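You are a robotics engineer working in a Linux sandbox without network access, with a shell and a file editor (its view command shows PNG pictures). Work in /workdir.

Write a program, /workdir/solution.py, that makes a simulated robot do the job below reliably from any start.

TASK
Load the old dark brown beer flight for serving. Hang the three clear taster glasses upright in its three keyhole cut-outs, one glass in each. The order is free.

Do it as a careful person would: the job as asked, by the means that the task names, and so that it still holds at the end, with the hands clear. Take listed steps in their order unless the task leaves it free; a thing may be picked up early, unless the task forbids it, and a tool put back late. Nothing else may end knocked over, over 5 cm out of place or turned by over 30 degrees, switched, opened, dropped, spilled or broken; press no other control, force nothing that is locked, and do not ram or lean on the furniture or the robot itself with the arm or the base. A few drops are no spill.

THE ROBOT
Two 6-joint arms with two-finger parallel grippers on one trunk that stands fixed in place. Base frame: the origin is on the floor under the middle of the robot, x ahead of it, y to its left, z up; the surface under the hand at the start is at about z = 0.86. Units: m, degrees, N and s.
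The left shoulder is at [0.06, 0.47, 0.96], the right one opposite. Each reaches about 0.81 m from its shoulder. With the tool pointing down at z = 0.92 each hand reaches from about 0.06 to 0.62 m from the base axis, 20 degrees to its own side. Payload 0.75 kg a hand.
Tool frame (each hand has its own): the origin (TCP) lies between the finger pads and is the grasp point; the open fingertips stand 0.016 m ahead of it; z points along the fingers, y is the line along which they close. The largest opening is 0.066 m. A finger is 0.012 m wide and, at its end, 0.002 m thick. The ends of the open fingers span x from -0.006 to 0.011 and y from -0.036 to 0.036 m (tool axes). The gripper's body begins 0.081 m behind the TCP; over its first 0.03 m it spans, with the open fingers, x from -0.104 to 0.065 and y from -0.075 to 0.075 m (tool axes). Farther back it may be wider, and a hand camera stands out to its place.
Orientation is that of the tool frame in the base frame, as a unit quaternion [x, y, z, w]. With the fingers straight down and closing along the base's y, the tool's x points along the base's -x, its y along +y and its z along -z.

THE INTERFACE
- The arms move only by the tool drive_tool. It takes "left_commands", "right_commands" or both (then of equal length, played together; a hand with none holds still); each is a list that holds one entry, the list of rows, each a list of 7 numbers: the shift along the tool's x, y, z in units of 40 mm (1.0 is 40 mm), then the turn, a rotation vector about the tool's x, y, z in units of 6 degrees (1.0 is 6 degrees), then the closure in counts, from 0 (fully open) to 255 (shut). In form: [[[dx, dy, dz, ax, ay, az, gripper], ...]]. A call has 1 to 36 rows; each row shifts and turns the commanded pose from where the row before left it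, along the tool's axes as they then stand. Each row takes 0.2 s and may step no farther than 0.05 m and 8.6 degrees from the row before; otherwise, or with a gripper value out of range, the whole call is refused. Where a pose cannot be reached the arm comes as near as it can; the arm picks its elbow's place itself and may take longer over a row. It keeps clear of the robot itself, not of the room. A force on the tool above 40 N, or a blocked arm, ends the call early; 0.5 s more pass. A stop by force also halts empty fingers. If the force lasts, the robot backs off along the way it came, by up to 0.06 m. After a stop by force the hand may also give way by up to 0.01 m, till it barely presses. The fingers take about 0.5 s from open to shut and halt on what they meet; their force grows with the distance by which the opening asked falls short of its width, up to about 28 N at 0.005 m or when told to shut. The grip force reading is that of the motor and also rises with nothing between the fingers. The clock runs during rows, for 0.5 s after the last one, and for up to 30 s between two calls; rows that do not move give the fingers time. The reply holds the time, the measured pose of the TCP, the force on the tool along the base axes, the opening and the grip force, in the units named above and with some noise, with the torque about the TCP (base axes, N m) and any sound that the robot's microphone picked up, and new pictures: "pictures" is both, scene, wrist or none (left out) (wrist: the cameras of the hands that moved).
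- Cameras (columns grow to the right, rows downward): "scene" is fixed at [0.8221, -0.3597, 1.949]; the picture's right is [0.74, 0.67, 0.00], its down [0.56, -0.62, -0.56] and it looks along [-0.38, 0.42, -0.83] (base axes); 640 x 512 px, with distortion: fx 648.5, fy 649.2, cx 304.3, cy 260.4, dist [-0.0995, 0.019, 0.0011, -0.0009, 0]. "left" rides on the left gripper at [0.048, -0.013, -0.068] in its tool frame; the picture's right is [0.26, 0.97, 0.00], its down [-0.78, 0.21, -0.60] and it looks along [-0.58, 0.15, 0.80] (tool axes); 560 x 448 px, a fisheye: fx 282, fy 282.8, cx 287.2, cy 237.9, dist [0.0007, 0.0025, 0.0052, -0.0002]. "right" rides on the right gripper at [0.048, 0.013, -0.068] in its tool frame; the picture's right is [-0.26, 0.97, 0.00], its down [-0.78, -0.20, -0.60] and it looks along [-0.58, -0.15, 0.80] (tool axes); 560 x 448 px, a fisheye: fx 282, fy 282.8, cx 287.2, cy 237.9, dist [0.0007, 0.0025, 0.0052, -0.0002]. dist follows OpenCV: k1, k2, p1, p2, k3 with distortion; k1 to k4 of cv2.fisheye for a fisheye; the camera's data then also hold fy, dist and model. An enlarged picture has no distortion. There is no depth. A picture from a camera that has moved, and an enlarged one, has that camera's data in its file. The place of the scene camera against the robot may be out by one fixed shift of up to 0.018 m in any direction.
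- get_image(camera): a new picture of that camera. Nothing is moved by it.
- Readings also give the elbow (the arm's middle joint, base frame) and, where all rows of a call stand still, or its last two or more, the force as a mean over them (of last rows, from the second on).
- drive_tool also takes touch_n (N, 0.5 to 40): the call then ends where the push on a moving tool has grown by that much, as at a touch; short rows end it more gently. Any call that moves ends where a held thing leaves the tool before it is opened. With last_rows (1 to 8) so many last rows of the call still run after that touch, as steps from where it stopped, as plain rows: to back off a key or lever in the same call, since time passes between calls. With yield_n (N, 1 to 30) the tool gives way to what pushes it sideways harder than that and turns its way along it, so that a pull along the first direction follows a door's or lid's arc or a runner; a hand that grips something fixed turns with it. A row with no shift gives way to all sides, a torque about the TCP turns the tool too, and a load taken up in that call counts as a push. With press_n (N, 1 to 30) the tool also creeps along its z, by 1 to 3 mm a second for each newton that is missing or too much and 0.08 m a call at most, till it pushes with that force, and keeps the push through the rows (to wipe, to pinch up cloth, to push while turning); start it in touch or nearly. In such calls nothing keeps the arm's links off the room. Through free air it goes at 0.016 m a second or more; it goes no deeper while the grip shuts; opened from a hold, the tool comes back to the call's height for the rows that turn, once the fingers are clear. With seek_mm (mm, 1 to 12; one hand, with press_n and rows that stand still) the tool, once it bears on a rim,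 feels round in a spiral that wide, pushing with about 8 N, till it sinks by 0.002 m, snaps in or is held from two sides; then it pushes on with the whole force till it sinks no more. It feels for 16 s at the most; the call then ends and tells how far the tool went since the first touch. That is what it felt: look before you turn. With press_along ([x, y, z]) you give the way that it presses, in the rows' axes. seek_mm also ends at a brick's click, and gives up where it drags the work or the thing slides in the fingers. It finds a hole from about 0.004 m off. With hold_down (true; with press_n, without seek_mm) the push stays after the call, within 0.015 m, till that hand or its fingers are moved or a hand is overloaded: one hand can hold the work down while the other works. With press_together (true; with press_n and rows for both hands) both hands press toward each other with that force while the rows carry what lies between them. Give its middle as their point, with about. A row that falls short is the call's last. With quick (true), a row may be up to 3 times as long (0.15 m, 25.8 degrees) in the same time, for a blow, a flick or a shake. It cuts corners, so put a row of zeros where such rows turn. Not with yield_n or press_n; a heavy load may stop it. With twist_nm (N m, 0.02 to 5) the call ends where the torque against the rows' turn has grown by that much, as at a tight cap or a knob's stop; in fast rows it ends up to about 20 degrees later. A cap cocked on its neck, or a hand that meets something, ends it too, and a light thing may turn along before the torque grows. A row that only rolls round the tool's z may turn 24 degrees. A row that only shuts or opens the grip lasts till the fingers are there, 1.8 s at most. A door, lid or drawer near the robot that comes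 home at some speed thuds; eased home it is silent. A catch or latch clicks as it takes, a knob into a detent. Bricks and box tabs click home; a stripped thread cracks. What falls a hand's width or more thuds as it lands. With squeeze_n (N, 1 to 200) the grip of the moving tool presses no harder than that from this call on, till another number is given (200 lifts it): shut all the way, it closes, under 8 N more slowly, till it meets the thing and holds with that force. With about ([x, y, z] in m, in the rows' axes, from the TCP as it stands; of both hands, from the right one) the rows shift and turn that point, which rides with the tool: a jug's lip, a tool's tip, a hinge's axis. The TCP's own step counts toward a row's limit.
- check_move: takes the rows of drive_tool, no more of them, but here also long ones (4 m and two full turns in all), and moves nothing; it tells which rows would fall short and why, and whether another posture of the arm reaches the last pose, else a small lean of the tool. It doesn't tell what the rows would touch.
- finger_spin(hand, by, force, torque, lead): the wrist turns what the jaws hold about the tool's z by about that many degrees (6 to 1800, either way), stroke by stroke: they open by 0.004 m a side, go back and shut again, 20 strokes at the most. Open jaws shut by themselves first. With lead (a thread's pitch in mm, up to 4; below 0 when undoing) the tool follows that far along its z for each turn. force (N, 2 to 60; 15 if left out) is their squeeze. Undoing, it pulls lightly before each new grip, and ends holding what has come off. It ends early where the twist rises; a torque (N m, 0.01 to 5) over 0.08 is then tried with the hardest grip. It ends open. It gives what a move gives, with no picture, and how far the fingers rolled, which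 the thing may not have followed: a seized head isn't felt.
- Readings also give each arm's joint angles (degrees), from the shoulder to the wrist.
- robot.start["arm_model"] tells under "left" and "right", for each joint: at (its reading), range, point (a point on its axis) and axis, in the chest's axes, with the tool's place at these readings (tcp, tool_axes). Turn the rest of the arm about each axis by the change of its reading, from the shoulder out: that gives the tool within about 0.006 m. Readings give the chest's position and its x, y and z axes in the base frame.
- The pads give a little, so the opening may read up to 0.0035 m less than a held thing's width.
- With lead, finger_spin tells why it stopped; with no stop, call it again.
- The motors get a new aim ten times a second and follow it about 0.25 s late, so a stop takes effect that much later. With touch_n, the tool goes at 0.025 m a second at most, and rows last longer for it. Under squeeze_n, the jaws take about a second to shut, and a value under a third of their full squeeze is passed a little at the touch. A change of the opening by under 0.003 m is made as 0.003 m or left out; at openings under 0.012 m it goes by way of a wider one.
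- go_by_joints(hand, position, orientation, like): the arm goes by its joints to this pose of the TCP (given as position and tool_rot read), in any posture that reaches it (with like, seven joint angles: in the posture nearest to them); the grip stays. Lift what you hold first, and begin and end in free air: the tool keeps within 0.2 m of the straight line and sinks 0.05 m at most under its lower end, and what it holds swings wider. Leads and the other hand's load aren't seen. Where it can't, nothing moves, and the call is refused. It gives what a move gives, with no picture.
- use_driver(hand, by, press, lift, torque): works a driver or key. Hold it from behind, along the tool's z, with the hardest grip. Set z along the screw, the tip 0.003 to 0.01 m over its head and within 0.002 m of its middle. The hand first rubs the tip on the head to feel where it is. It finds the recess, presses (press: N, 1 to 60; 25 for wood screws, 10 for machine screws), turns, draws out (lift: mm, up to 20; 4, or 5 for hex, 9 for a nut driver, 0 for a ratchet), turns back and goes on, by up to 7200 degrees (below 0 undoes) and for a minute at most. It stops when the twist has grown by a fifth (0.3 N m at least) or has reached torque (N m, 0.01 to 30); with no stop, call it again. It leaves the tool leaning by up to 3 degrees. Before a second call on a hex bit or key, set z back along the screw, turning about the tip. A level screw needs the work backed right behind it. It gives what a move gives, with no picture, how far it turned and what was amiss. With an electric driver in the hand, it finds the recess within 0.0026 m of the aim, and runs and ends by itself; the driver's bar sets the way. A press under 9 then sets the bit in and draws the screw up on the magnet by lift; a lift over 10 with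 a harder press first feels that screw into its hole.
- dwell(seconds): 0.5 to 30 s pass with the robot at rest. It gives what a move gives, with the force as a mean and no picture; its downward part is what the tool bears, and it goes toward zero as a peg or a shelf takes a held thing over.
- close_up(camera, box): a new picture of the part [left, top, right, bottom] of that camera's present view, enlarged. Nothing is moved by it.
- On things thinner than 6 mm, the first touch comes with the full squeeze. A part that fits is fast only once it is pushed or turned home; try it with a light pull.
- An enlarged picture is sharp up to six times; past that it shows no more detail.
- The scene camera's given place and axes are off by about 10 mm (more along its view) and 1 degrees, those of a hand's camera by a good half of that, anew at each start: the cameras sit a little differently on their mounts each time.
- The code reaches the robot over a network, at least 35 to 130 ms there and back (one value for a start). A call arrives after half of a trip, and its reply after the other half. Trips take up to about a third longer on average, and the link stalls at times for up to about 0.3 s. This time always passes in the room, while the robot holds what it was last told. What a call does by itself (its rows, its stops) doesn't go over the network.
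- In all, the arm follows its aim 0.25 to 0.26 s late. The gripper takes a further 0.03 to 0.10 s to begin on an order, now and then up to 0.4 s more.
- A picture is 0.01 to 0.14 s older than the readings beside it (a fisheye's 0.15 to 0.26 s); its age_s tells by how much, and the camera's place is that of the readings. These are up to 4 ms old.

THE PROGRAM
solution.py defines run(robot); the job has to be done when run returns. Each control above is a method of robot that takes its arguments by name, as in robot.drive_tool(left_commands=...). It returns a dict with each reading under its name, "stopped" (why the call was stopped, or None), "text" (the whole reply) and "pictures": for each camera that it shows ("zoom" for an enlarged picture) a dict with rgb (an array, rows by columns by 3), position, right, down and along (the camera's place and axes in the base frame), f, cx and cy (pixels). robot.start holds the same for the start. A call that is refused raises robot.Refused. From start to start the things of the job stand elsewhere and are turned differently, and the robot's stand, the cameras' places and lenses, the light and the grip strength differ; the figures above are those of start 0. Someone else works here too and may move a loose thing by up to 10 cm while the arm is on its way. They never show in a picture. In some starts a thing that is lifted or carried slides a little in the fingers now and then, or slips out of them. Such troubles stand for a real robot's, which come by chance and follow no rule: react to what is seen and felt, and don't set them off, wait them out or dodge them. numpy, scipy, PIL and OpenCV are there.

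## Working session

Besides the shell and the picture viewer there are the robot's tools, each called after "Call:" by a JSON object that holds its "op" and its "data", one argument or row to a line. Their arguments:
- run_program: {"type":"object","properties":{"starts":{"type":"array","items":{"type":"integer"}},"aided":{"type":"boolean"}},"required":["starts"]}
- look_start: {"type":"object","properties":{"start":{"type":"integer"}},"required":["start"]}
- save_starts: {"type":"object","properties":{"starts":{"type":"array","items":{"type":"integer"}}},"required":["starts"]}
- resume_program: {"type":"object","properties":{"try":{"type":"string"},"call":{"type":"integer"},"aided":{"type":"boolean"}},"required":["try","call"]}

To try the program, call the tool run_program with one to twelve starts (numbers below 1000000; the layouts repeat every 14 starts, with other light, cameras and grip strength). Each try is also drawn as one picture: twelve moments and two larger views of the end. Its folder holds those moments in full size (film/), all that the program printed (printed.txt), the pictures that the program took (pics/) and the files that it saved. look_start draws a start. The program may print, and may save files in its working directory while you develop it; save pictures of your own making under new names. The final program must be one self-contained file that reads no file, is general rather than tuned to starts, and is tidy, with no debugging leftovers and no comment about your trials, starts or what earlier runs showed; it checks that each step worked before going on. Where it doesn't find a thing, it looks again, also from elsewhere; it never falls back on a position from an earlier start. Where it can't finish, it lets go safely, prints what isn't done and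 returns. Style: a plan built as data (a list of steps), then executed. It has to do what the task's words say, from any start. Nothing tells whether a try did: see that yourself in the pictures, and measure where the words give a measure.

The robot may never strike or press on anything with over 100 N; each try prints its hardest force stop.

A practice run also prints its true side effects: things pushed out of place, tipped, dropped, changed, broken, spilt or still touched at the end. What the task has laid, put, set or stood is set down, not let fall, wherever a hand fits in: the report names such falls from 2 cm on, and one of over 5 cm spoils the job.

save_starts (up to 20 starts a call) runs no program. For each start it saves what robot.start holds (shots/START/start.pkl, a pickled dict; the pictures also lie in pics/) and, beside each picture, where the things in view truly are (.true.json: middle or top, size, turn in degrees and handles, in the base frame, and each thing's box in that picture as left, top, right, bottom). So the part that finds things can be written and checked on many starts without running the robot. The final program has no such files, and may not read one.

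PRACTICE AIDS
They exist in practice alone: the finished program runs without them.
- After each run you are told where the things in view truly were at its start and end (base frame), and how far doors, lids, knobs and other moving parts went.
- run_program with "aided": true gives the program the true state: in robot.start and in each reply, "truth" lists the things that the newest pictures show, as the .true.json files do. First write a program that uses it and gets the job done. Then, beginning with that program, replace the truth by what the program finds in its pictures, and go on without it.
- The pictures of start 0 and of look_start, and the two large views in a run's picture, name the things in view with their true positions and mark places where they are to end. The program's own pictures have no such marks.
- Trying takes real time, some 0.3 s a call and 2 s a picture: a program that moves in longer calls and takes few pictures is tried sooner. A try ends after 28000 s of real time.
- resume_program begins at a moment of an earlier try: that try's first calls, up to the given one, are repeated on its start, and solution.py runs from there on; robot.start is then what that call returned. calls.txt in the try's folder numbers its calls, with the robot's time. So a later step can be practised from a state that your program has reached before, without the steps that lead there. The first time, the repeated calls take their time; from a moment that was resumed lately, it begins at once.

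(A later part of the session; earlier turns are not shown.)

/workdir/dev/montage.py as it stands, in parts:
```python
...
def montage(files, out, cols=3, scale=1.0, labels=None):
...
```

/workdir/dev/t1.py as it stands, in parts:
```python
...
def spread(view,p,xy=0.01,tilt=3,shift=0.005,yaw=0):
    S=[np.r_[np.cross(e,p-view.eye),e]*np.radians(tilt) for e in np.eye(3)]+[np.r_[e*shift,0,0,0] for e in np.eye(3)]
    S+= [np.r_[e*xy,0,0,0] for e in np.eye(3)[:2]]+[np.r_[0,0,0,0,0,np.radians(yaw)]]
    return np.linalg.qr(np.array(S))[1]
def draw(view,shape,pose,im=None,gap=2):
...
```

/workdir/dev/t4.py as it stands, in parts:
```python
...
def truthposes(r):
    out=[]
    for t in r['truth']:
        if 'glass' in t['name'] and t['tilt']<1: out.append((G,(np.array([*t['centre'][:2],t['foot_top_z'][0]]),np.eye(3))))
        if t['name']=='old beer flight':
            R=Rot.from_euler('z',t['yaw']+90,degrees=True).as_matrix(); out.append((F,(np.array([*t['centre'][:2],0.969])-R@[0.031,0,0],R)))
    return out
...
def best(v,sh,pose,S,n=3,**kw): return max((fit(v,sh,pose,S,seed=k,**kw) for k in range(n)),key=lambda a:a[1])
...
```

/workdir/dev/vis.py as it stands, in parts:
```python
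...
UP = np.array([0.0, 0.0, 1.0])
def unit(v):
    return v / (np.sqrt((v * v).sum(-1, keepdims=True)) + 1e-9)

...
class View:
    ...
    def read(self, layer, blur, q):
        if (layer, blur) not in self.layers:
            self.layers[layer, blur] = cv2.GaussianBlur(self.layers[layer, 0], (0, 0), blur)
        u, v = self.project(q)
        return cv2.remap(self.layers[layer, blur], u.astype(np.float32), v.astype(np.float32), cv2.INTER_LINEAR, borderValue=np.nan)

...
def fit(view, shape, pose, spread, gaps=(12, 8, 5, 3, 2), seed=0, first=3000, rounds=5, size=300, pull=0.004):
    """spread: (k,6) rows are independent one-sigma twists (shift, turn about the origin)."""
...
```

```bash
cd /workdir; cat >> dev/vis.py <<'E'

class Fingers:
    layer, contrast = 'light', 0.5
    OUTLINE = np.array([[0.009, 0.040, -0.010], [0.005, 0.0345, 0.016], [-0.005, 0.033, 0.016], [-0.008, 0.033, -0.015]])
    def __init__(self):
        P, T, O = [], [], []
        for s in (1, -1):
            line = self.OUTLINE * [1, s, 1]
            for a, b, n in zip(line, line[1:], (8, 5, 8)):
                for t in (np.arange(n) + 0.5) / n:
                    P.append(a + t * (b - a)); T.append(b - a); O.append(s)
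        self.P, self.T, self.O = np.float32(P), np.float32(T), np.float32(O)[:, None]
    def probes(self, eye, gap):
        n = -self.O * unit(np.cross(self.T, self.P - eye)) * gap * np.linalg.norm(self.P - eye, axis=-1, keepdims=True)
        return self.P + n, self.P - n
E
cat > dev/t6.py <<'E'
from t4 import *
data=[]
for i in range(54):
    s=pickle.load(open(f'shots/{i}/start.pkl','rb'))
    for side in ('left','right'):
        if s[side+'_position'][1]>0.5: continue
        v=View(s['pictures'][side]); R=Rot.from_quat(s[side+'_tool_rot']).as_matrix(); t=np.array(s[side+'_position'])
        data.append([v,(t,R),None,f'{i}{side}'])
def S(v,p,k=1): return k*np.array([np.r_[np.cross(e,p-v.eye),e]*np.radians(0.4) for e in np.eye(3)]+[np.r_[e*0.004,0,0,0] for e in np.eye(3)])
from scipy.optimize import least_squares
np.set_printoptions(precision=2)
for it in range(5):
    Fi=Fingers(); obs=[]
    for d in data:
        v=d[0]; d[2],sc=fit(v,Fi,d[1],S(v,d[1][0]),gaps=(10,6,3,2,1.5),first=1500,size=200)
        # edge offsets along the normals
        eye=((v.eye-d[2][0])@d[2][1])[None,None].astype(np.float32)
        b,k=Fi.probes(eye,1/v.focal); n=(b-k)[0]/2
        offs=np.arange(-8,8.01,0.25)
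        P=(Fi.P[:,None]+offs[None,:,None]*n[:,None])
        prof=v.read('light',0.6,((P-eye)@d[2][1].T@v.axes).astype(np.float32))
        prof=np.exp(prof); gr=np.gradient(prof,axis=1); j=np.nanargmax(np.nan_to_num(gr),1)
        obs.append((eye[0,0],P[np.arange(len(P)),j],sc))
    O0=Fingers.OUTLINE.copy()
    def unpack(x):
        O=O0.copy(); O[0,:2]=x[:2]; O[1,:2]=x[2:4]; O[2,0]=x[4]; O[3,:2]=x[5:7]; return O
    def res(x):
        Fingers.OUTLINE=unpack(x); f=Fingers(); r=[]
        P=[];T=[]
        for s in (1,-1):
            line=Fingers.OUTLINE*[1,s,1]
            for a,b,n in zip(line,line[1:],(8,5,8)):
                for t in (np.arange(n)+.5)/n: P.append(a+t*(b-a)); T.append(b-a)
        P=np.array(P);T=np.array(T)
        for eye,Q,sc in obs: r.append((unit(np.cross(T,P-eye))*unit(Q-eye)).sum(-1)*282)
        return np.concatenate(r)
    s=least_squares(res,np.r_[O0[0,:2],O0[1,:2],O0[2,0],O0[3,:2]],loss='cauchy',x_scale=0.001); r=res(s.x)
    off=np.array([(d[2][0]-d[1][0])@d[1][1] for d in data])*1000
    print(Fingers.OUTLINE.ravel()*1000,np.median(np.abs(r)),np.percentile([o[2] for o in obs],[0,10,50]),'mean',off.mean(0),'sd',off.std(0),'max',np.abs(off).max(0))
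for side in ('left','right'): print(side,off[[side in d[3] for d in data]].mean(0))
print(np.median(r.reshape(len(data),-1),0))
order=np.argsort([o[2] for o in obs])
montage([draw(data[i][0],Fi,data[i][2],data[i][0].picture['rgb'].copy())[90:330,80:480] for i in list(order[:8])+list(order[-4:])],'/tmp/m.png',4,1.2,[data[i][3] for i in list(order[:8])+list(order[-4:])])
E
python3 dev/t6.py
```

```text
[  9.75  44.57 -10.     4.58  33.98  16.    -4.95  33.    16.   -12.6   34.29 -15.  ] 0.6831076338561823 [0.48 0.55 0.62] mean [ 3.86 -0.17  1.24] sd [5.04 3.62 4.76] max [18.14  8.63 11.85]
[  9.83  45.37 -10.     4.86  33.44  16.    -5.16  33.    16.   -14.2   34.91 -15.  ] 0.4507953659573344 [0.61 0.72 0.85] mean [ 3.98 -0.11  0.53] sd [5.07 3.62 4.74] max [18.65  8.55 10.91]
[  9.77  46.14 -10.     5.18  33.01  16.    -5.37  33.    16.   -14.86  35.18 -15.  ] 0.43790068624304745 [0.64 0.74 0.88] mean [ 4.05 -0.11 -0.19] sd [5.09 3.65 4.83] max [18.74  8.75 11.59]
[  9.69  46.95 -10.     5.46  32.68  16.    -5.5   33.    16.   -15.05  35.2  -15.  ] 0.428515900239715 [0.61 0.73 0.88] mean [ 4.05 -0.11 -0.76] sd [5.09 3.64 4.81] max [18.82  8.68 12.23]
[  9.74  47.32 -10.     5.72  32.39  16.    -5.63  33.    16.   -14.92  35.09 -15.  ] 0.4427418922580949 [0.6  0.73 0.87] mean [ 4.05 -0.1  -1.27] sd [5.09 3.63 4.79] max [18.83  8.57 12.76]
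left [ 3.95 -0.34 -1.36]
right [ 4.15  0.11 -1.18]
[ 0.15 -0.06  0.   -0.03 -0.02 -0.07 -0.21 -0.07  0.35 -0.03 -0.36 -0.76 -0.93 -0.11 -0.09 -0.08 -0.08  0.14  0.2   0.2   0.2  -0.09  0.02 -0.06 -0.01  0.02 -0.13 -0.06 -0.15 -0.45 -0.01  0.34  0.55
  0.9   0.07  0.08  0.09  0.09  0.11  0.13  0.15  0.17]
```

View /tmp/m.png

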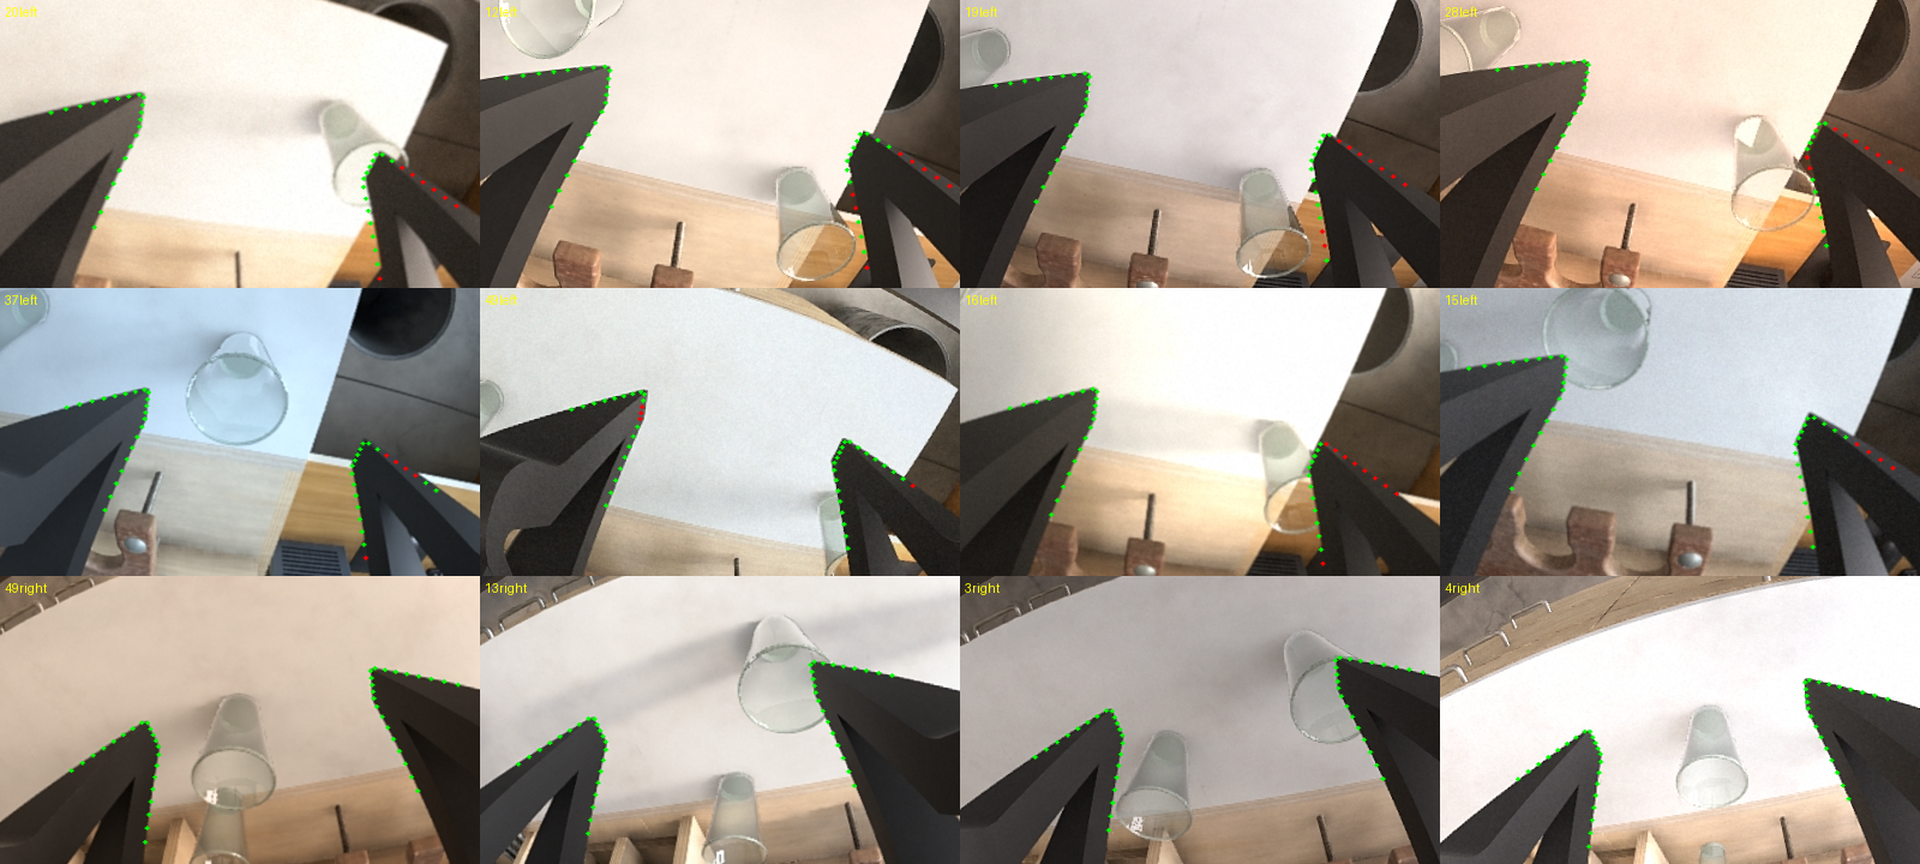

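```bash
cd /workdir; cat > dev/t7.py <<'E'
from t4 import *
from scipy.optimize import least_squares
from scipy.sparse import lil_matrix
Fingers.OUTLINE=np.array([9.83,45.37,-10,4.86,33.44,16,-5.16,33,16,-14.2,34.91,-15]).reshape(4,3)/1000
data=[]
def S(v,p,k=1): return k*np.array([np.r_[np.cross(e,p-v.eye),e]*np.radians(0.4) for e in np.eye(3)]+[np.r_[e*0.005,0,0,0] for e in np.eye(3)])
Fi=Fingers()
for i in range(54):
    s=pickle.load(open(f'shots/{i}/start.pkl','rb'))
    for side in ('left','right'):
        if s[side+'_position'][1]>0.5: continue
        v=View(s['pictures'][side]); R=Rot.from_quat(s[side+'_tool_rot']).as_matrix(); t=np.array(s[side+'_position'])
        pose,sc=fit(v,Fi,(t,R),S(v,t),gaps=(10,6,3,2,1.5),first=1500,size=200)
        eye=((v.eye-pose[0])@pose[1])[None,None].astype(np.float32)
        b,k=Fi.probes(eye,1/v.focal); n=(b-k)[0]/2
        offs=np.arange(-5,5.01,0.1)
        P=(Fi.P[:,None]+offs[None,:,None]*n[:,None])
        q=((P-eye)@pose[1].T@v.axes).astype(np.float32)
        prof=np.exp(v.read('light',0.6,q)); gr=np.nan_to_num(np.gradient(prof,axis=1)); gr=cv2.GaussianBlur(gr,(0,1),5) ; j=gr.argmax(1)
        rays=unit(q[np.arange(len(P)),j])@v.axes.T@R   # in the nominal tool frame
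        ok=(prof[:,-1]-prof[:,0]>60)
        data.append(((v.eye-t)@R,rays,ok,(pose[0]-t)@R))
np.set_printoptions(precision=2)
seg=np.tile(np.repeat([0,1,2],[8,5,8]),2); sg=np.repeat([1,-1],21)
def res(x,show=False):
    O=np.array([[x[0],x[1],-10],x[2:5],x[5:8],[x[8],x[9],-15]])/1000
    M=np.stack([np.ones(42),sg,np.ones(42)],1); A=O[seg]*M; B=O[seg+1]*M
    r=[]
    for (eye,rays,ok,_),c in zip(data,x[10:].reshape(-1,6)):
        e=eye+c[:3]/1000; ry=rays@Rot.from_rotvec(c[3:],degrees=True).as_matrix().T
        d=(unit(np.cross(B-A,A-e)*1e4)*ry).sum(-1)*282*ok/0.5
        r.append(np.r_[np.sign(d)*np.sqrt(4*np.log1p(d*d/4)),c[:3]/4.5,c[3:]/0.45])
    return np.concatenate(r+[[(x[4]-x[7])/0.3]])
x0=np.r_[9.83,45.37,4.86,33.44,16,-5.16,33,16,-14.2,34.91,np.concatenate([np.r_[-d[3]*1000,0,0,0] for d in data])]
J=lil_matrix((48*len(data)+1,len(x0))); J[:,:10]=1
for i in range(len(data)): J[48*i:48*i+48,10+6*i:16+6*i]=1
s=least_squares(res,x0,jac_sparsity=J,max_nfev=60,x_scale='jac',tr_options=dict(atol=1e-10,btol=1e-10)); r=res(s.x)[:-1].reshape(-1,48)
c=s.x[10:].reshape(-1,6)
print(s.x[:10],s.cost,np.median(np.abs(r[:,:42]))/2); print(c.mean(0),c.std(0),np.abs(c).max(0)); print(np.median(r[:,:42],0)/2)
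E
time python3 dev/t7.py
```

```text
[ 21.01  23.08  20.96  22.97  -9.77  14.02  22.71 -10.29  12.37  23.16] 376.73430948841553 0.07814582161942277
[ 0.04 -0.17  0.01 -0.07  0.    0.  ] [3.58 4.52 3.74 0.27 0.25 0.37] [10.15  8.94  8.4   0.75  0.81  0.94]
[ 0.    0.    0.    0.   -0.01 -0.04 -0.01  0.09 -0.02 -0.02  0.    0.    0.01 -0.02 -0.    0.   -0.    0.03  0.03  0.03  0.    0.02 -0.01 -0.01  0.01 -0.    0.01 -0.02 -0.01 -0.04  0.02  0.   -0.
 -0.02 -0.02  0.   -0.01  0.01  0.    0.02  0.    0.  ]
real	0m9.741s
user	0m9.784s
sys	0m0.122s
```

```bash
cd /workdir; sed -i 's|return np.concatenate(r+\[\[(x\[4\]-x\[7\])/0.3\]\])|return np.concatenate(r+[[(x[3]+x[6]-66.2)/0.002]])|' dev/t7.py; sed -i 's|x0=np.r_\[9.83,45.37,4.86,33.44,16,-5.16,33,16,-14.2,34.91,np.concatenate(\[np.r_\[-d\[3\]\*1000,0,0,0\]|x0=np.r_[13.83,45.37,8.86,33.2,16,-1.16,33,16,-10.2,34.91,np.concatenate([np.r_[-d[3]*1000+[4,0,0],0,0,0]|' dev/t7.py; sed -i 's/max_nfev=60/max_nfev=150/' dev/t7.py; time python3 dev/t7.py
```

```text
[ 14.26  44.78   8.95  33.29  16.49  -1.09  32.91  15.69 -11.72  35.73] 428.53338700455436 0.07714909505417332
[ 0.    0.    0.   -0.08 -0.    0.  ] [5.12 3.56 5.41 0.28 0.26 0.36] [14.71  8.51 12.18  0.74  0.85  0.92]
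[ 0.    0.    0.    0.   -0.   -0.05 -0.    0.09 -0.02 -0.02  0.    0.    0.   -0.02  0.    0.   -0.01  0.03  0.03  0.02  0.    0.02 -0.01 -0.01  0.01  0.    0.01 -0.02 -0.01 -0.04  0.02  0.   -0.
 -0.01 -0.02  0.   -0.01  0.   -0.    0.02  0.    0.  ]
real	0m7.466s
user	0m7.244s
sys	0m0.211s
```

```bash
cd /workdir; python3 - <<'E'
s=open('dev/vis.py').read()
s=s.replace("np.array([[0.009, 0.040, -0.010], [0.005, 0.0345, 0.016], [-0.005, 0.033, 0.016], [-0.008, 0.033, -0.015]])","np.array([[0.0143, 0.0448, -0.010], [0.0090, 0.0333, 0.0165], [-0.0011, 0.0329, 0.0157], [-0.0117, 0.0357, -0.015]])")
open('dev/vis.py','w').write(s)
E
cat > dev/t8.py <<'E'
from t4 import *
Fi=Fingers()
def tool(r,side): return np.array(r[side+'_position']),Rot.from_quat(r[side+'_tool_rot']).as_matrix()
def mount(r,side):
    v=View(r['pictures'][side]); t,R=tool(r,side)
    pose,sc=best(v,Fi,(t,R),np.eye(6)[:3]*0.006,gaps=(10,6,3,2,1.5),first=1500,size=160)
    return (pose[0]-t)@R,sc
def gpose(t): return np.array(t['centre'])
if __name__=='__main__':
  ims=[];lab=[]
  for run in ('006_start0','004_start1'):
    log,tr=pickle.load(open(f'runs/{run}/log.pkl','rb'))
    M={s:mount(log[0][1],s) for s in ('left','right')}; print({s:(m[0]*1000,m[1]) for s,m in M.items()})
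    for tag,r in log:
        if tag=='look': side=list(r['pictures'])[0]; m=mount(r,side); print('  look mount',side,m[0]*1000,m[1])
        if tag not in ('shut','lift','face','face2','over','mid','seat','check'): continue
        side,p=list(r['pictures'].items())[0]; v=View(p); tcp,R=tool(r,side); v.eye=v.eye-R@M[side][0]
        t=min([t for t in r['truth'] if 'glass' in t['name']],key=lambda t:np.linalg.norm(np.array(t['centre'])-tcp))
        out=f'{tag:5s} {side:5s}'
        g=None
        if tag!='check':
            foot=tcp-0.084*UP
            Sg=np.linalg.qr(np.array([np.r_[np.cross(e,foot-tcp),e]*np.radians(3) for e in np.eye(3)]+[np.r_[e*0.004,0,0,0] for e in np.eye(3)]))[1]
            g,s=best(v,G,(foot,np.eye(3)),Sg); c=g[0]+0.0525*g[1][:,2]
            out+=f" inhand {(g[0]+0.084*g[1][:,2]-tcp)@R*1000} ax {np.degrees(g[1][:2,2])} s={s:.2f} true tilt {t['tilt']} E {(c-gpose(t))*1000}"
        fl=[x for sh,x in truthposes(r) if sh is F]
        if fl and tag not in('shut','lift'):
            f,s=best(v,F,fl[0],spread(v,fl[0][0],0.003,2,0.005,1)); h=gpose(t)-fl[0][0]; h[2]=0
            out+=f" | flight E {(f[0]+f[1]@h-fl[0][0]-h)*1000} {Rot.from_matrix(f[1]).as_rotvec(degrees=True)} s={s:.2f}"
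            if g: out+=f" rel err {((c-f[0])@f[1]-(gpose(t)-fl[0][0])@fl[0][1])*1000} reltilt {np.degrees(np.arccos(g[1][:,2]@f[1][:,2])):.1f}"
            if tag in('face','face2','over','check') and len(ims)<20:
                im=draw(v,F,f,p['rgb'].copy()); ims.append((draw(v,G,g,im) if g else im)[:340]); lab.append(tag)
        print(out)
  montage(ims,'/tmp/m.png',4,0.85,lab)
E
python3 dev/t8.py
```

```text
{'left': (array([ 6.7, -4.1, -6.3]), np.float32(0.7769207)), 'right': (array([ 0.1,  1.6, -0.2]), np.float32(0.89882123))}
  look mount left [ 6.7 -4.5 -5.5] 0.4923478
shut  left  inhand [-10.8  -0.6  11.3] ax [-2.3 -3.5] s=0.54 true tilt 3 E [11.6  5.   3.1]
lift  left  inhand [-10.7   0.9  11.4] ax [-2.1 -3.5] s=0.55 true tilt 3 E [ 7.5  7.7 -3.1]
face  left  inhand [-11.5  -0.8  10.5] ax [-1.9 -1.9] s=0.54 true tilt 2 E [ 7.7  7.2 -3.8] | flight E [ 7.3  6.6 -5. ] [ 1.  -0.4  1.9] s=0.56 rel err [1.  1.6 1.1] reltilt 1.7
face2 left  inhand [-11.9   0.8  11.7] ax [-1.9 -1.2] s=0.57 true tilt 2 E [ 8.4  7.  -4.3] | flight E [ 6.9  6.  -5.8] [1.2 0.5 2.7] s=0.40 rel err [1.  2.6 1.5] reltilt 2.4
over  left  inhand [-11.7  -0.3  11.1] ax [-2.2 -1.1] s=0.60 true tilt 2 E [ 7.5  6.1 -4.7] | flight E [ 7.3  6.7 -5.6] [0.8 0.2 1.7] s=0.29 rel err [0.  0.2 0.9] reltilt 2.4
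mid   left  inhand [-12.6   0.1  11.6] ax [-1.8 -1. ] s=0.57 true tilt 2 E [ 8.5  6.8 -3.5] | flight E [11.3  5.8 -4.8] [0.7 0.4 0.4] s=0.27 rel err [-3.   1.3  1.3] reltilt 2.2
seat  left  inhand [-12.   -0.3  11.3] ax [-3.7 -1.2] s=0.55 true tilt 3 E [ 9.2  6.9 -2.6] | flight E [ 7.5  7.  -3.8] [ 0.8 -0.6  2. ] s=0.25 rel err [ 1.7 -0.2  1.1] reltilt 3.1
check left  | flight E [ 1.2  4.8 -5.3] [0.9 0.8 1.1] s=0.66
  look mount left [ 7.2 -3.9 -5.9] 0.7741096
shut  left  inhand [-10.4  -1.4  15.7] ax [-4.1 -3.8] s=0.45 true tilt 5 E [12.5  3.5  2.1]
lift  left  inhand [-12.6  -0.3  17.4] ax [-2.4 -5.5] s=0.52 true tilt 5 E [11.9  5.9 -2.7]
face  left  inhand [-12.8  -0.4  18.9] ax [ 1.  -5.1] s=0.57 true tilt 5 E [ 8.3  7.8 -2.6] | flight E [ 5.9  9.6 -2.5] [ 0.6 -0.1  2.4] s=0.45 rel err [ 2.4 -1.3 -0. ] reltilt 4.6
face2 left  inhand [-13.9   0.3  19.6] ax [ 1.6 -5.4] s=0.62 true tilt 4 E [ 7.9  8.  -3. ] | flight E [ 7.3  8.2 -2.9] [0.9 0.1 2.3] s=0.32 rel err [ 0.5  0.9 -0.1] reltilt 4.7
over  left  inhand [-7.1  0.8 13.5] ax [-1.3 -3.5] s=0.47 true tilt 4 E [ 0.8  8.7 -6.2] | flight E [ 3.4  6.1 -1.3] [1.2 0.8 2.3] s=0.23 rel err [-3.3  3.8 -5. ] reltilt 3.1
mid   left  inhand [-2.9  2.9  9.9] ax [-0.8 -3.7] s=0.42 true tilt 4 E [-2.6 12.5 -7.3] | flight E [ 9.1  9.2 -4.1] [0.7 0.5 3.7] s=0.29 rel err [-11.6   4.3  -3.4] reltilt 3.3
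seat  left  inhand [-6.2  1.3 13.2] ax [ 0.4 -4. ] s=0.42 true tilt 6 E [ 2.1 10.4 -4.3] | flight E [ 7.1  7.1 -2. ] [ 1.  -0.5  2.1] s=0.25 rel err [-5.   3.3 -2.4] reltilt 3.1
check left  | flight E [-0.4  9.5 -7.7] [1.1 0.6 1.2] s=0.56
  look mount right [0.1 1.2 0.4] 0.6524472
shut  right inhand [-6.9  0.2 12.7] ax [ 1.4 -2.3] s=0.54 true tilt 3 E [-3.4 11.5  1.2]
lift  right inhand [-2.1  0.1 -5.5] ax [-5.8 -2.7] s=0.23 true tilt 12 E [-8.4  4.6 17.3]
face  right inhand [-10.4   2.1  -1.7] ax [-1.7  0.3] s=0.21 true tilt 12 E [-4.9  6.8 23.1] | flight E [-2.3  9.2  1.8] [ 0.4 -1.4  1.4] s=0.38 rel err [-1.1 -1.9 21.4] reltilt 0.8
face2 right inhand [-4.7  3.  -4.1] ax [3.  0.2] s=0.21 true tilt 24 E [-3.8  7.3 17.4] | flight E [-0.1  7.   3. ] [ 0.  -0.8  1. ] s=0.35 rel err [-2.7  0.4 14.4] reltilt 3.9
over  right inhand [-4.3  0.3 -7.3] ax [3.6 0.2] s=0.19 true tilt 32 E [-1.2  5.3 15.6] | flight E [-1.4  5.7  2.4] [ 0.  -1.2  0.6] s=0.22 rel err [ 1.5 -0.4 13.2] reltilt 4.8
mid   right inhand [-1.4 -4.6  9.1] ax [0.5 2.3] s=0.22 true tilt 33 E [13.7  4.2  4.2] | flight E [-2.6  6.6  1.9] [ 0.  -1.4  1.1] s=0.25 rel err [16.9 -2.7  1.9] reltilt 3.0
seat  right inhand [-4.1  2.8  7.7] ax [1.7 5.2] s=0.23 true tilt 34 E [10.   9.7 -1.5] | flight E [-1.1  7.2  0.7] [ 0.1 -1.4  1.6] s=0.23 rel err [13.   2.2 -2.5] reltilt 6.2
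check right | flight E [-0.3  5.4  4.1] [ 0.1 -1.7  0.7] s=0.53
{'left': (array([-2.3,  5. ,  5.7]), np.float32(0.8594176)), 'right': (array([ 2.8, -2.9, -5.3]), np.float32(0.8639424))}
  look mount left [-2.9  5.4  7.1] 0.7441309
shut  left  inhand [-4.6  0.9 12.3] ax [4.1 2.3] s=0.55 true tilt 2 E [ 0.7 -6.6 -2.6]
lift  left  inhand [-4.3  1.2 11.2] ax [4.4 1.5] s=0.54 true tilt 2 E [ 2.5 -3.7 -2.3]
face  left  inhand [-2.  -0.2  9.3] ax [3.2 3.5] s=0.48 true tilt 3 E [ 0.4 -5.  -3.7] | flight E [-1.  -4.9 -4.1] [-1.5  1.5  0.9] s=0.54 rel err [-0.2 -1.6  0.4] reltilt 2.6
face2 left  inhand [-4.  -0.7 11.2] ax [3.2 2.2] s=0.54 true tilt 3 E [ 2.1 -5.6 -2.6] | flight E [-0.4 -4.4 -5.3] [-1.9  1.5  0.1] s=0.39 rel err [ 0.8 -3.4  2.7] reltilt 1.8
over  left  inhand [-4.9  0.7 12.4] ax [4.3 2.2] s=0.57 true tilt 2 E [ 3.2 -5.7 -2.5] | flight E [10.4 -7.9 -3.3] [-0.1  2.2 -2.2] s=0.23 rel err [-9.6  1.7  0.5] reltilt 3.0
mid   left  inhand [-3.2  1.6 11.2] ax [2.8 3.3] s=0.53 true tilt 2 E [ 2.5 -4.3 -3.2] | flight E [ 4.6 -6.9 -3.3] [-1.3  2.3 -1.5] s=0.21 rel err [-3.2  1.9  0.1] reltilt 2.1
seat  left  inhand [-3.3  0.8 11.1] ax [3.9 3.3] s=0.47 true tilt 2 E [ 1.4 -5.9 -2.7] | flight E [-0.  -6.3 -4.3] [-1.3  1.3  0.7] s=0.27 rel err [1.6 0.5 1.6] reltilt 3.2
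check left  | flight E [ 1.   4.7 -6.7] [-0.3  1.   2.6] s=0.68
  look mount left [-3.7  5.3  7.7] 0.5530109
shut  left  inhand [-0.6  0.   5.2] ax [3.  1.8] s=0.48 true tilt 2 E [-0.1 -6.2 -2.6]
lift  left  inhand [-1.7  1.1  5.9] ax [4.  1.5] s=0.49 true tilt 2 E [ 2.7 -4.6 -2.6]
face  left  inhand [-3.7  0.5  3.2] ax [-0.6  1.9] s=0.60 true tilt 2 E [ 2.1 -5.1 -2.8] | flight E [-2.8 -1.9 -4.4] [-2.4  1.6  0.2] s=0.32 rel err [ 3.  -6.1  1.5] reltilt 2.3
face2 left  inhand [-5.8  0.6  4.7] ax [0.4 0.2] s=0.61 true tilt 2 E [ 3.5 -5.2 -2.2] | flight E [-0.6 -4.9 -3. ] [-2.   1.9  0.5] s=0.36 rel err [ 1.9 -2.6  0.8] reltilt 2.3
over  left  inhand [-4.   0.4  3.4] ax [-0.8  1. ] s=0.68 true tilt 3 E [ 2.7 -5.6 -3.2] | flight E [-1.3 -5.9 -3.4] [-1.4  1.5  1.1] s=0.32 rel err [ 2.3 -1.3  0.3] reltilt 2.3
mid   left  inhand [-4.5  0.4  4. ] ax [-0.6  1. ] s=0.62 true tilt 3 E [ 2.4 -6.4 -2.6] | flight E [-1.  -5.2 -3.4] [-1.7  1.7  0.8] s=0.37 rel err [ 2.6 -2.   0.8] reltilt 2.4
seat  left  inhand [-4.8  1.9  4.3] ax [0.8 0.7] s=0.56 true tilt 2 E [ 2.7 -5.3 -3. ] | flight E [-0.1 -5.8 -3.8] [-1.3  1.3  1.9] s=0.36 rel err [2.9 0.5 0.9] reltilt 0.7
check left  | flight E [-2.5  4.9 -6.3] [-0.6  1.   3. ] s=0.57
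  look mount right [  7.   -4.8 -15.3] 0.5770318
shut  right inhand [-1.5  0.1  5.7] ax [0.5 1.8] s=0.60 true tilt 2 E [ 2.4 -0.7 -1.5]
lift  right inhand [-1.1  0.2  5.6] ax [0.  1.5] s=0.60 true tilt 2 E [ 2.3  0.2 -2.2]
face  right inhand [ 0.2 -0.3  4.9] ax [-0.8  2.6] s=0.58 true tilt 3 E [ 1.4 -1.9 -2.7] | flight E [ 0.2 -2.6 -2.7] [-0.5  1.2 -0.1] s=0.39 rel err [ 2.6 -0.9  0. ] reltilt 3.0
face2 right inhand [ 0.8 -0.2  3.8] ax [-1.2  2.4] s=0.63 true tilt 3 E [ 1.7 -1.7 -3. ] | flight E [-0.7 -1.6 -2.6] [-0.   1.4  0.1] s=0.35 rel err [ 2.9 -0.7 -0.4] reltilt 3.5
over  right inhand [-0.8 -0.3  5.3] ax [0.2 1.8] s=0.67 true tilt 2 E [ 1.9 -0.2 -2.4] | flight E [-0.1 -1.5 -3.8] [-0.   1.1  0. ] s=0.30 rel err [2.3 1.2 1.4] reltilt 2.0
mid   right inhand [-0.5 -0.4  5.1] ax [0.3 2. ] s=0.59 true tilt 2 E [ 2.1 -1.5 -2.6] | flight E [ 0.4 -1.3 -2.5] [-0.2  1.6  0.1] s=0.35 rel err [ 2.7 -0.3 -0. ] reltilt 2.2
seat  right inhand [0.6 0.5 3.6] ax [2.  2.6] s=0.50 true tilt 2 E [-0.4 -2.2 -2.1] | flight E [ 2.1 -0.7 -2.9] [-0.6  1.   0.3] s=0.32 rel err [-0.9 -1.5  0.7] reltilt 2.2
check right | flight E [-0.6 -5.3 -6.1] [-0.4  1.3 -0. ] s=0.53
```

View /tmp/m.png

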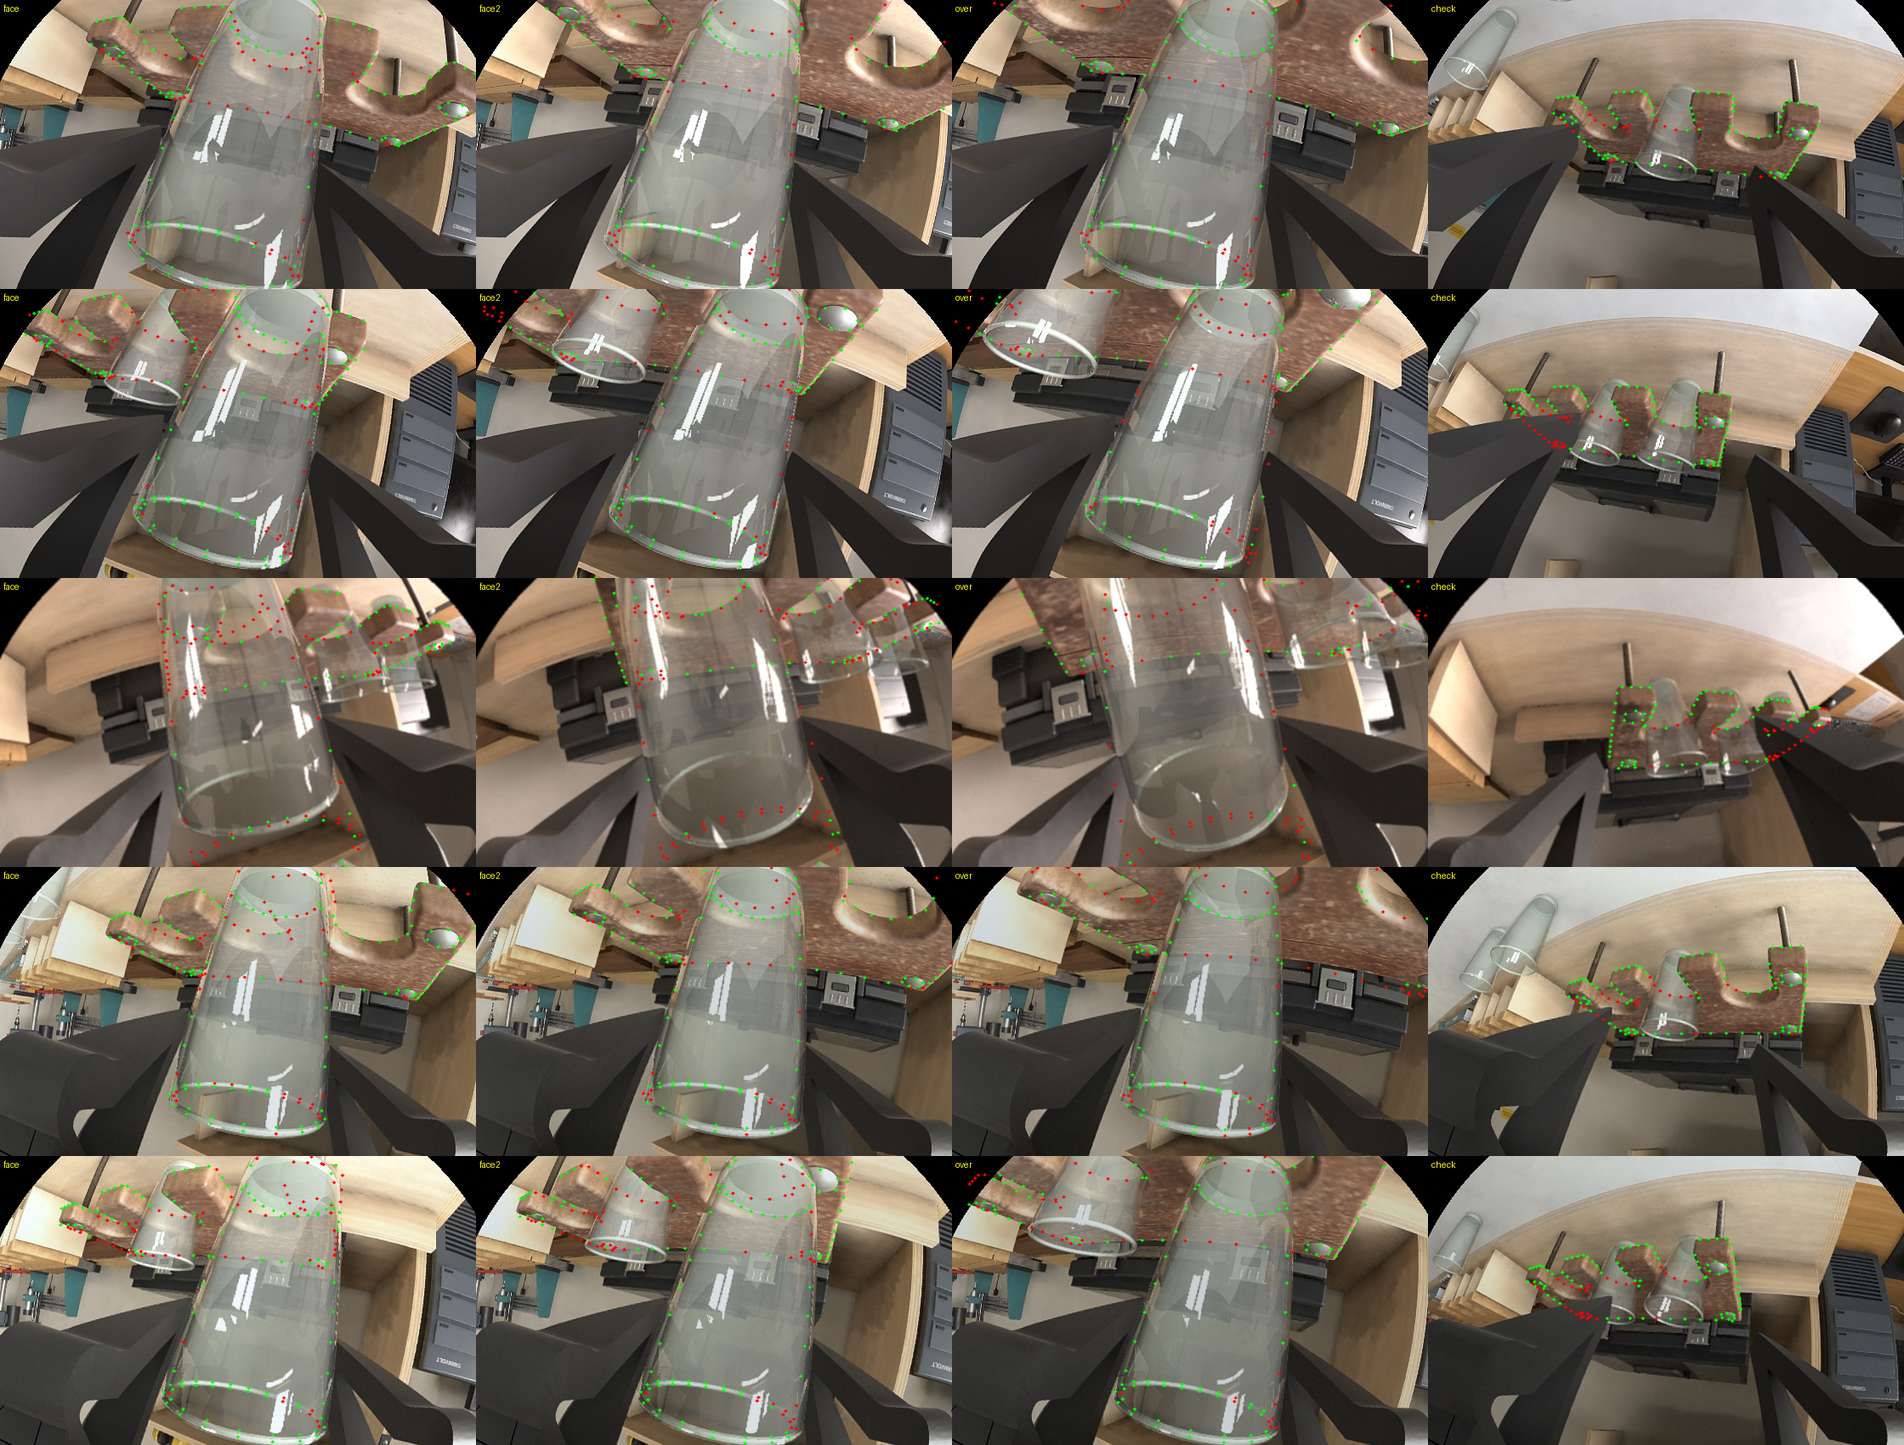

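```bash
cd /workdir; cat > dev/t9.py <<'E'
import pickle,numpy as np,sys
import matplotlib; matplotlib.use('Agg')
import matplotlib.pyplot as plt
fig,ax=plt.subplots(4,3,figsize=(18,13))
for k,run in enumerate(('006_start0','004_start1')):
    log,tr=pickle.load(open(f'runs/{run}/log.pkl','rb'))
    for side,q,way,seen,ff,J,grip,step,here,*_ in tr:
        moved=q+ff-seen-here
        for j in range(6):
            if way[j]==0: continue
            x=0.306*np.cos(q[1])+0.3*np.cos(q[2]-q[1]) if j<2 else np.degrees(q[2]-q[1]) if j==2 else np.degrees(q[4])
            big=abs(moved[j])>np.radians(1); 
            if moved[j]*way[j]<np.radians(0.08): continue
            ax[2*k+j//3,j%3].plot(x,np.degrees(seen[j]),('^' if way[j]>0 else 'v'),color=('r' if side=='left' else 'b') if not grip else ('orange' if side=='left' else 'c'),ms=8 if big else 4)
            ax[2*k+j//3,j%3].set_title(f'{run} J{j+1}')
plt.tight_layout(); plt.savefig('/tmp/m.png',dpi=90)
E
python3 dev/t9.py; python3 - <<'E'
import pickle
s=pickle.load(open('/workdir/shots/0/start.pkl','rb'))
print(s['arm_model']['left']); print(s['arm_model']['right']['range'])
E
```

```text
{'at': [39.04, 1.48, 0.0, 82.23, -0.02, 97.0, 38.96], 'range': [[-175.0, 175.0], [-104.0, 70.0], [0.0, 0.0], [2.0, 178.0], [-175.0, 175.0], [-105.0, 126.0], [-175.0, 175.0]], 'point': [[0.06, 0.47, -0.048], [0.06, 0.47, 0.0], [0.06, 0.47, 0.0], [0.1122, 0.4276, 0.2984], [0.2666, 0.3024, 0.3203], [0.3438, 0.2398, 0.3312], [0.3429, 0.2406, 0.2265]], 'axis': [[0.0, 0.0, -1.0], [0.6299, 0.7767, 0.0], [0.0, 0.0, 0.0], [0.6299, 0.7767, 0.0], [-0.772, 0.6261, -0.1096], [0.6299, 0.7767, 0.0004], [0.0093, -0.008, 0.9999]], 'slides': [False, False, False, False, False, False, False], 'tcp': [0.342, 0.2414, 0.1315], 'tool_axes': [[-1.0, 0.0006,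 0.0085], [0.0007, 1.0, 0.008], [-0.0085, 0.008, -0.9999]]}
[[-175.0, 175.0], [-104.0, 70.0], [0.0, 0.0], [2.0, 178.0], [-175.0, 175.0], [-105.0, 126.0], [-175.0, 175.0]]Traceback (most recent call last):
  File "/workdir/dev/t9.py", line 2, in <module>
    import matplotlib; matplotlib.use('Agg')
    ^^^^^^^^^^^^^^^^^
ModuleNotFoundError: No module named 'matplotlib'
```

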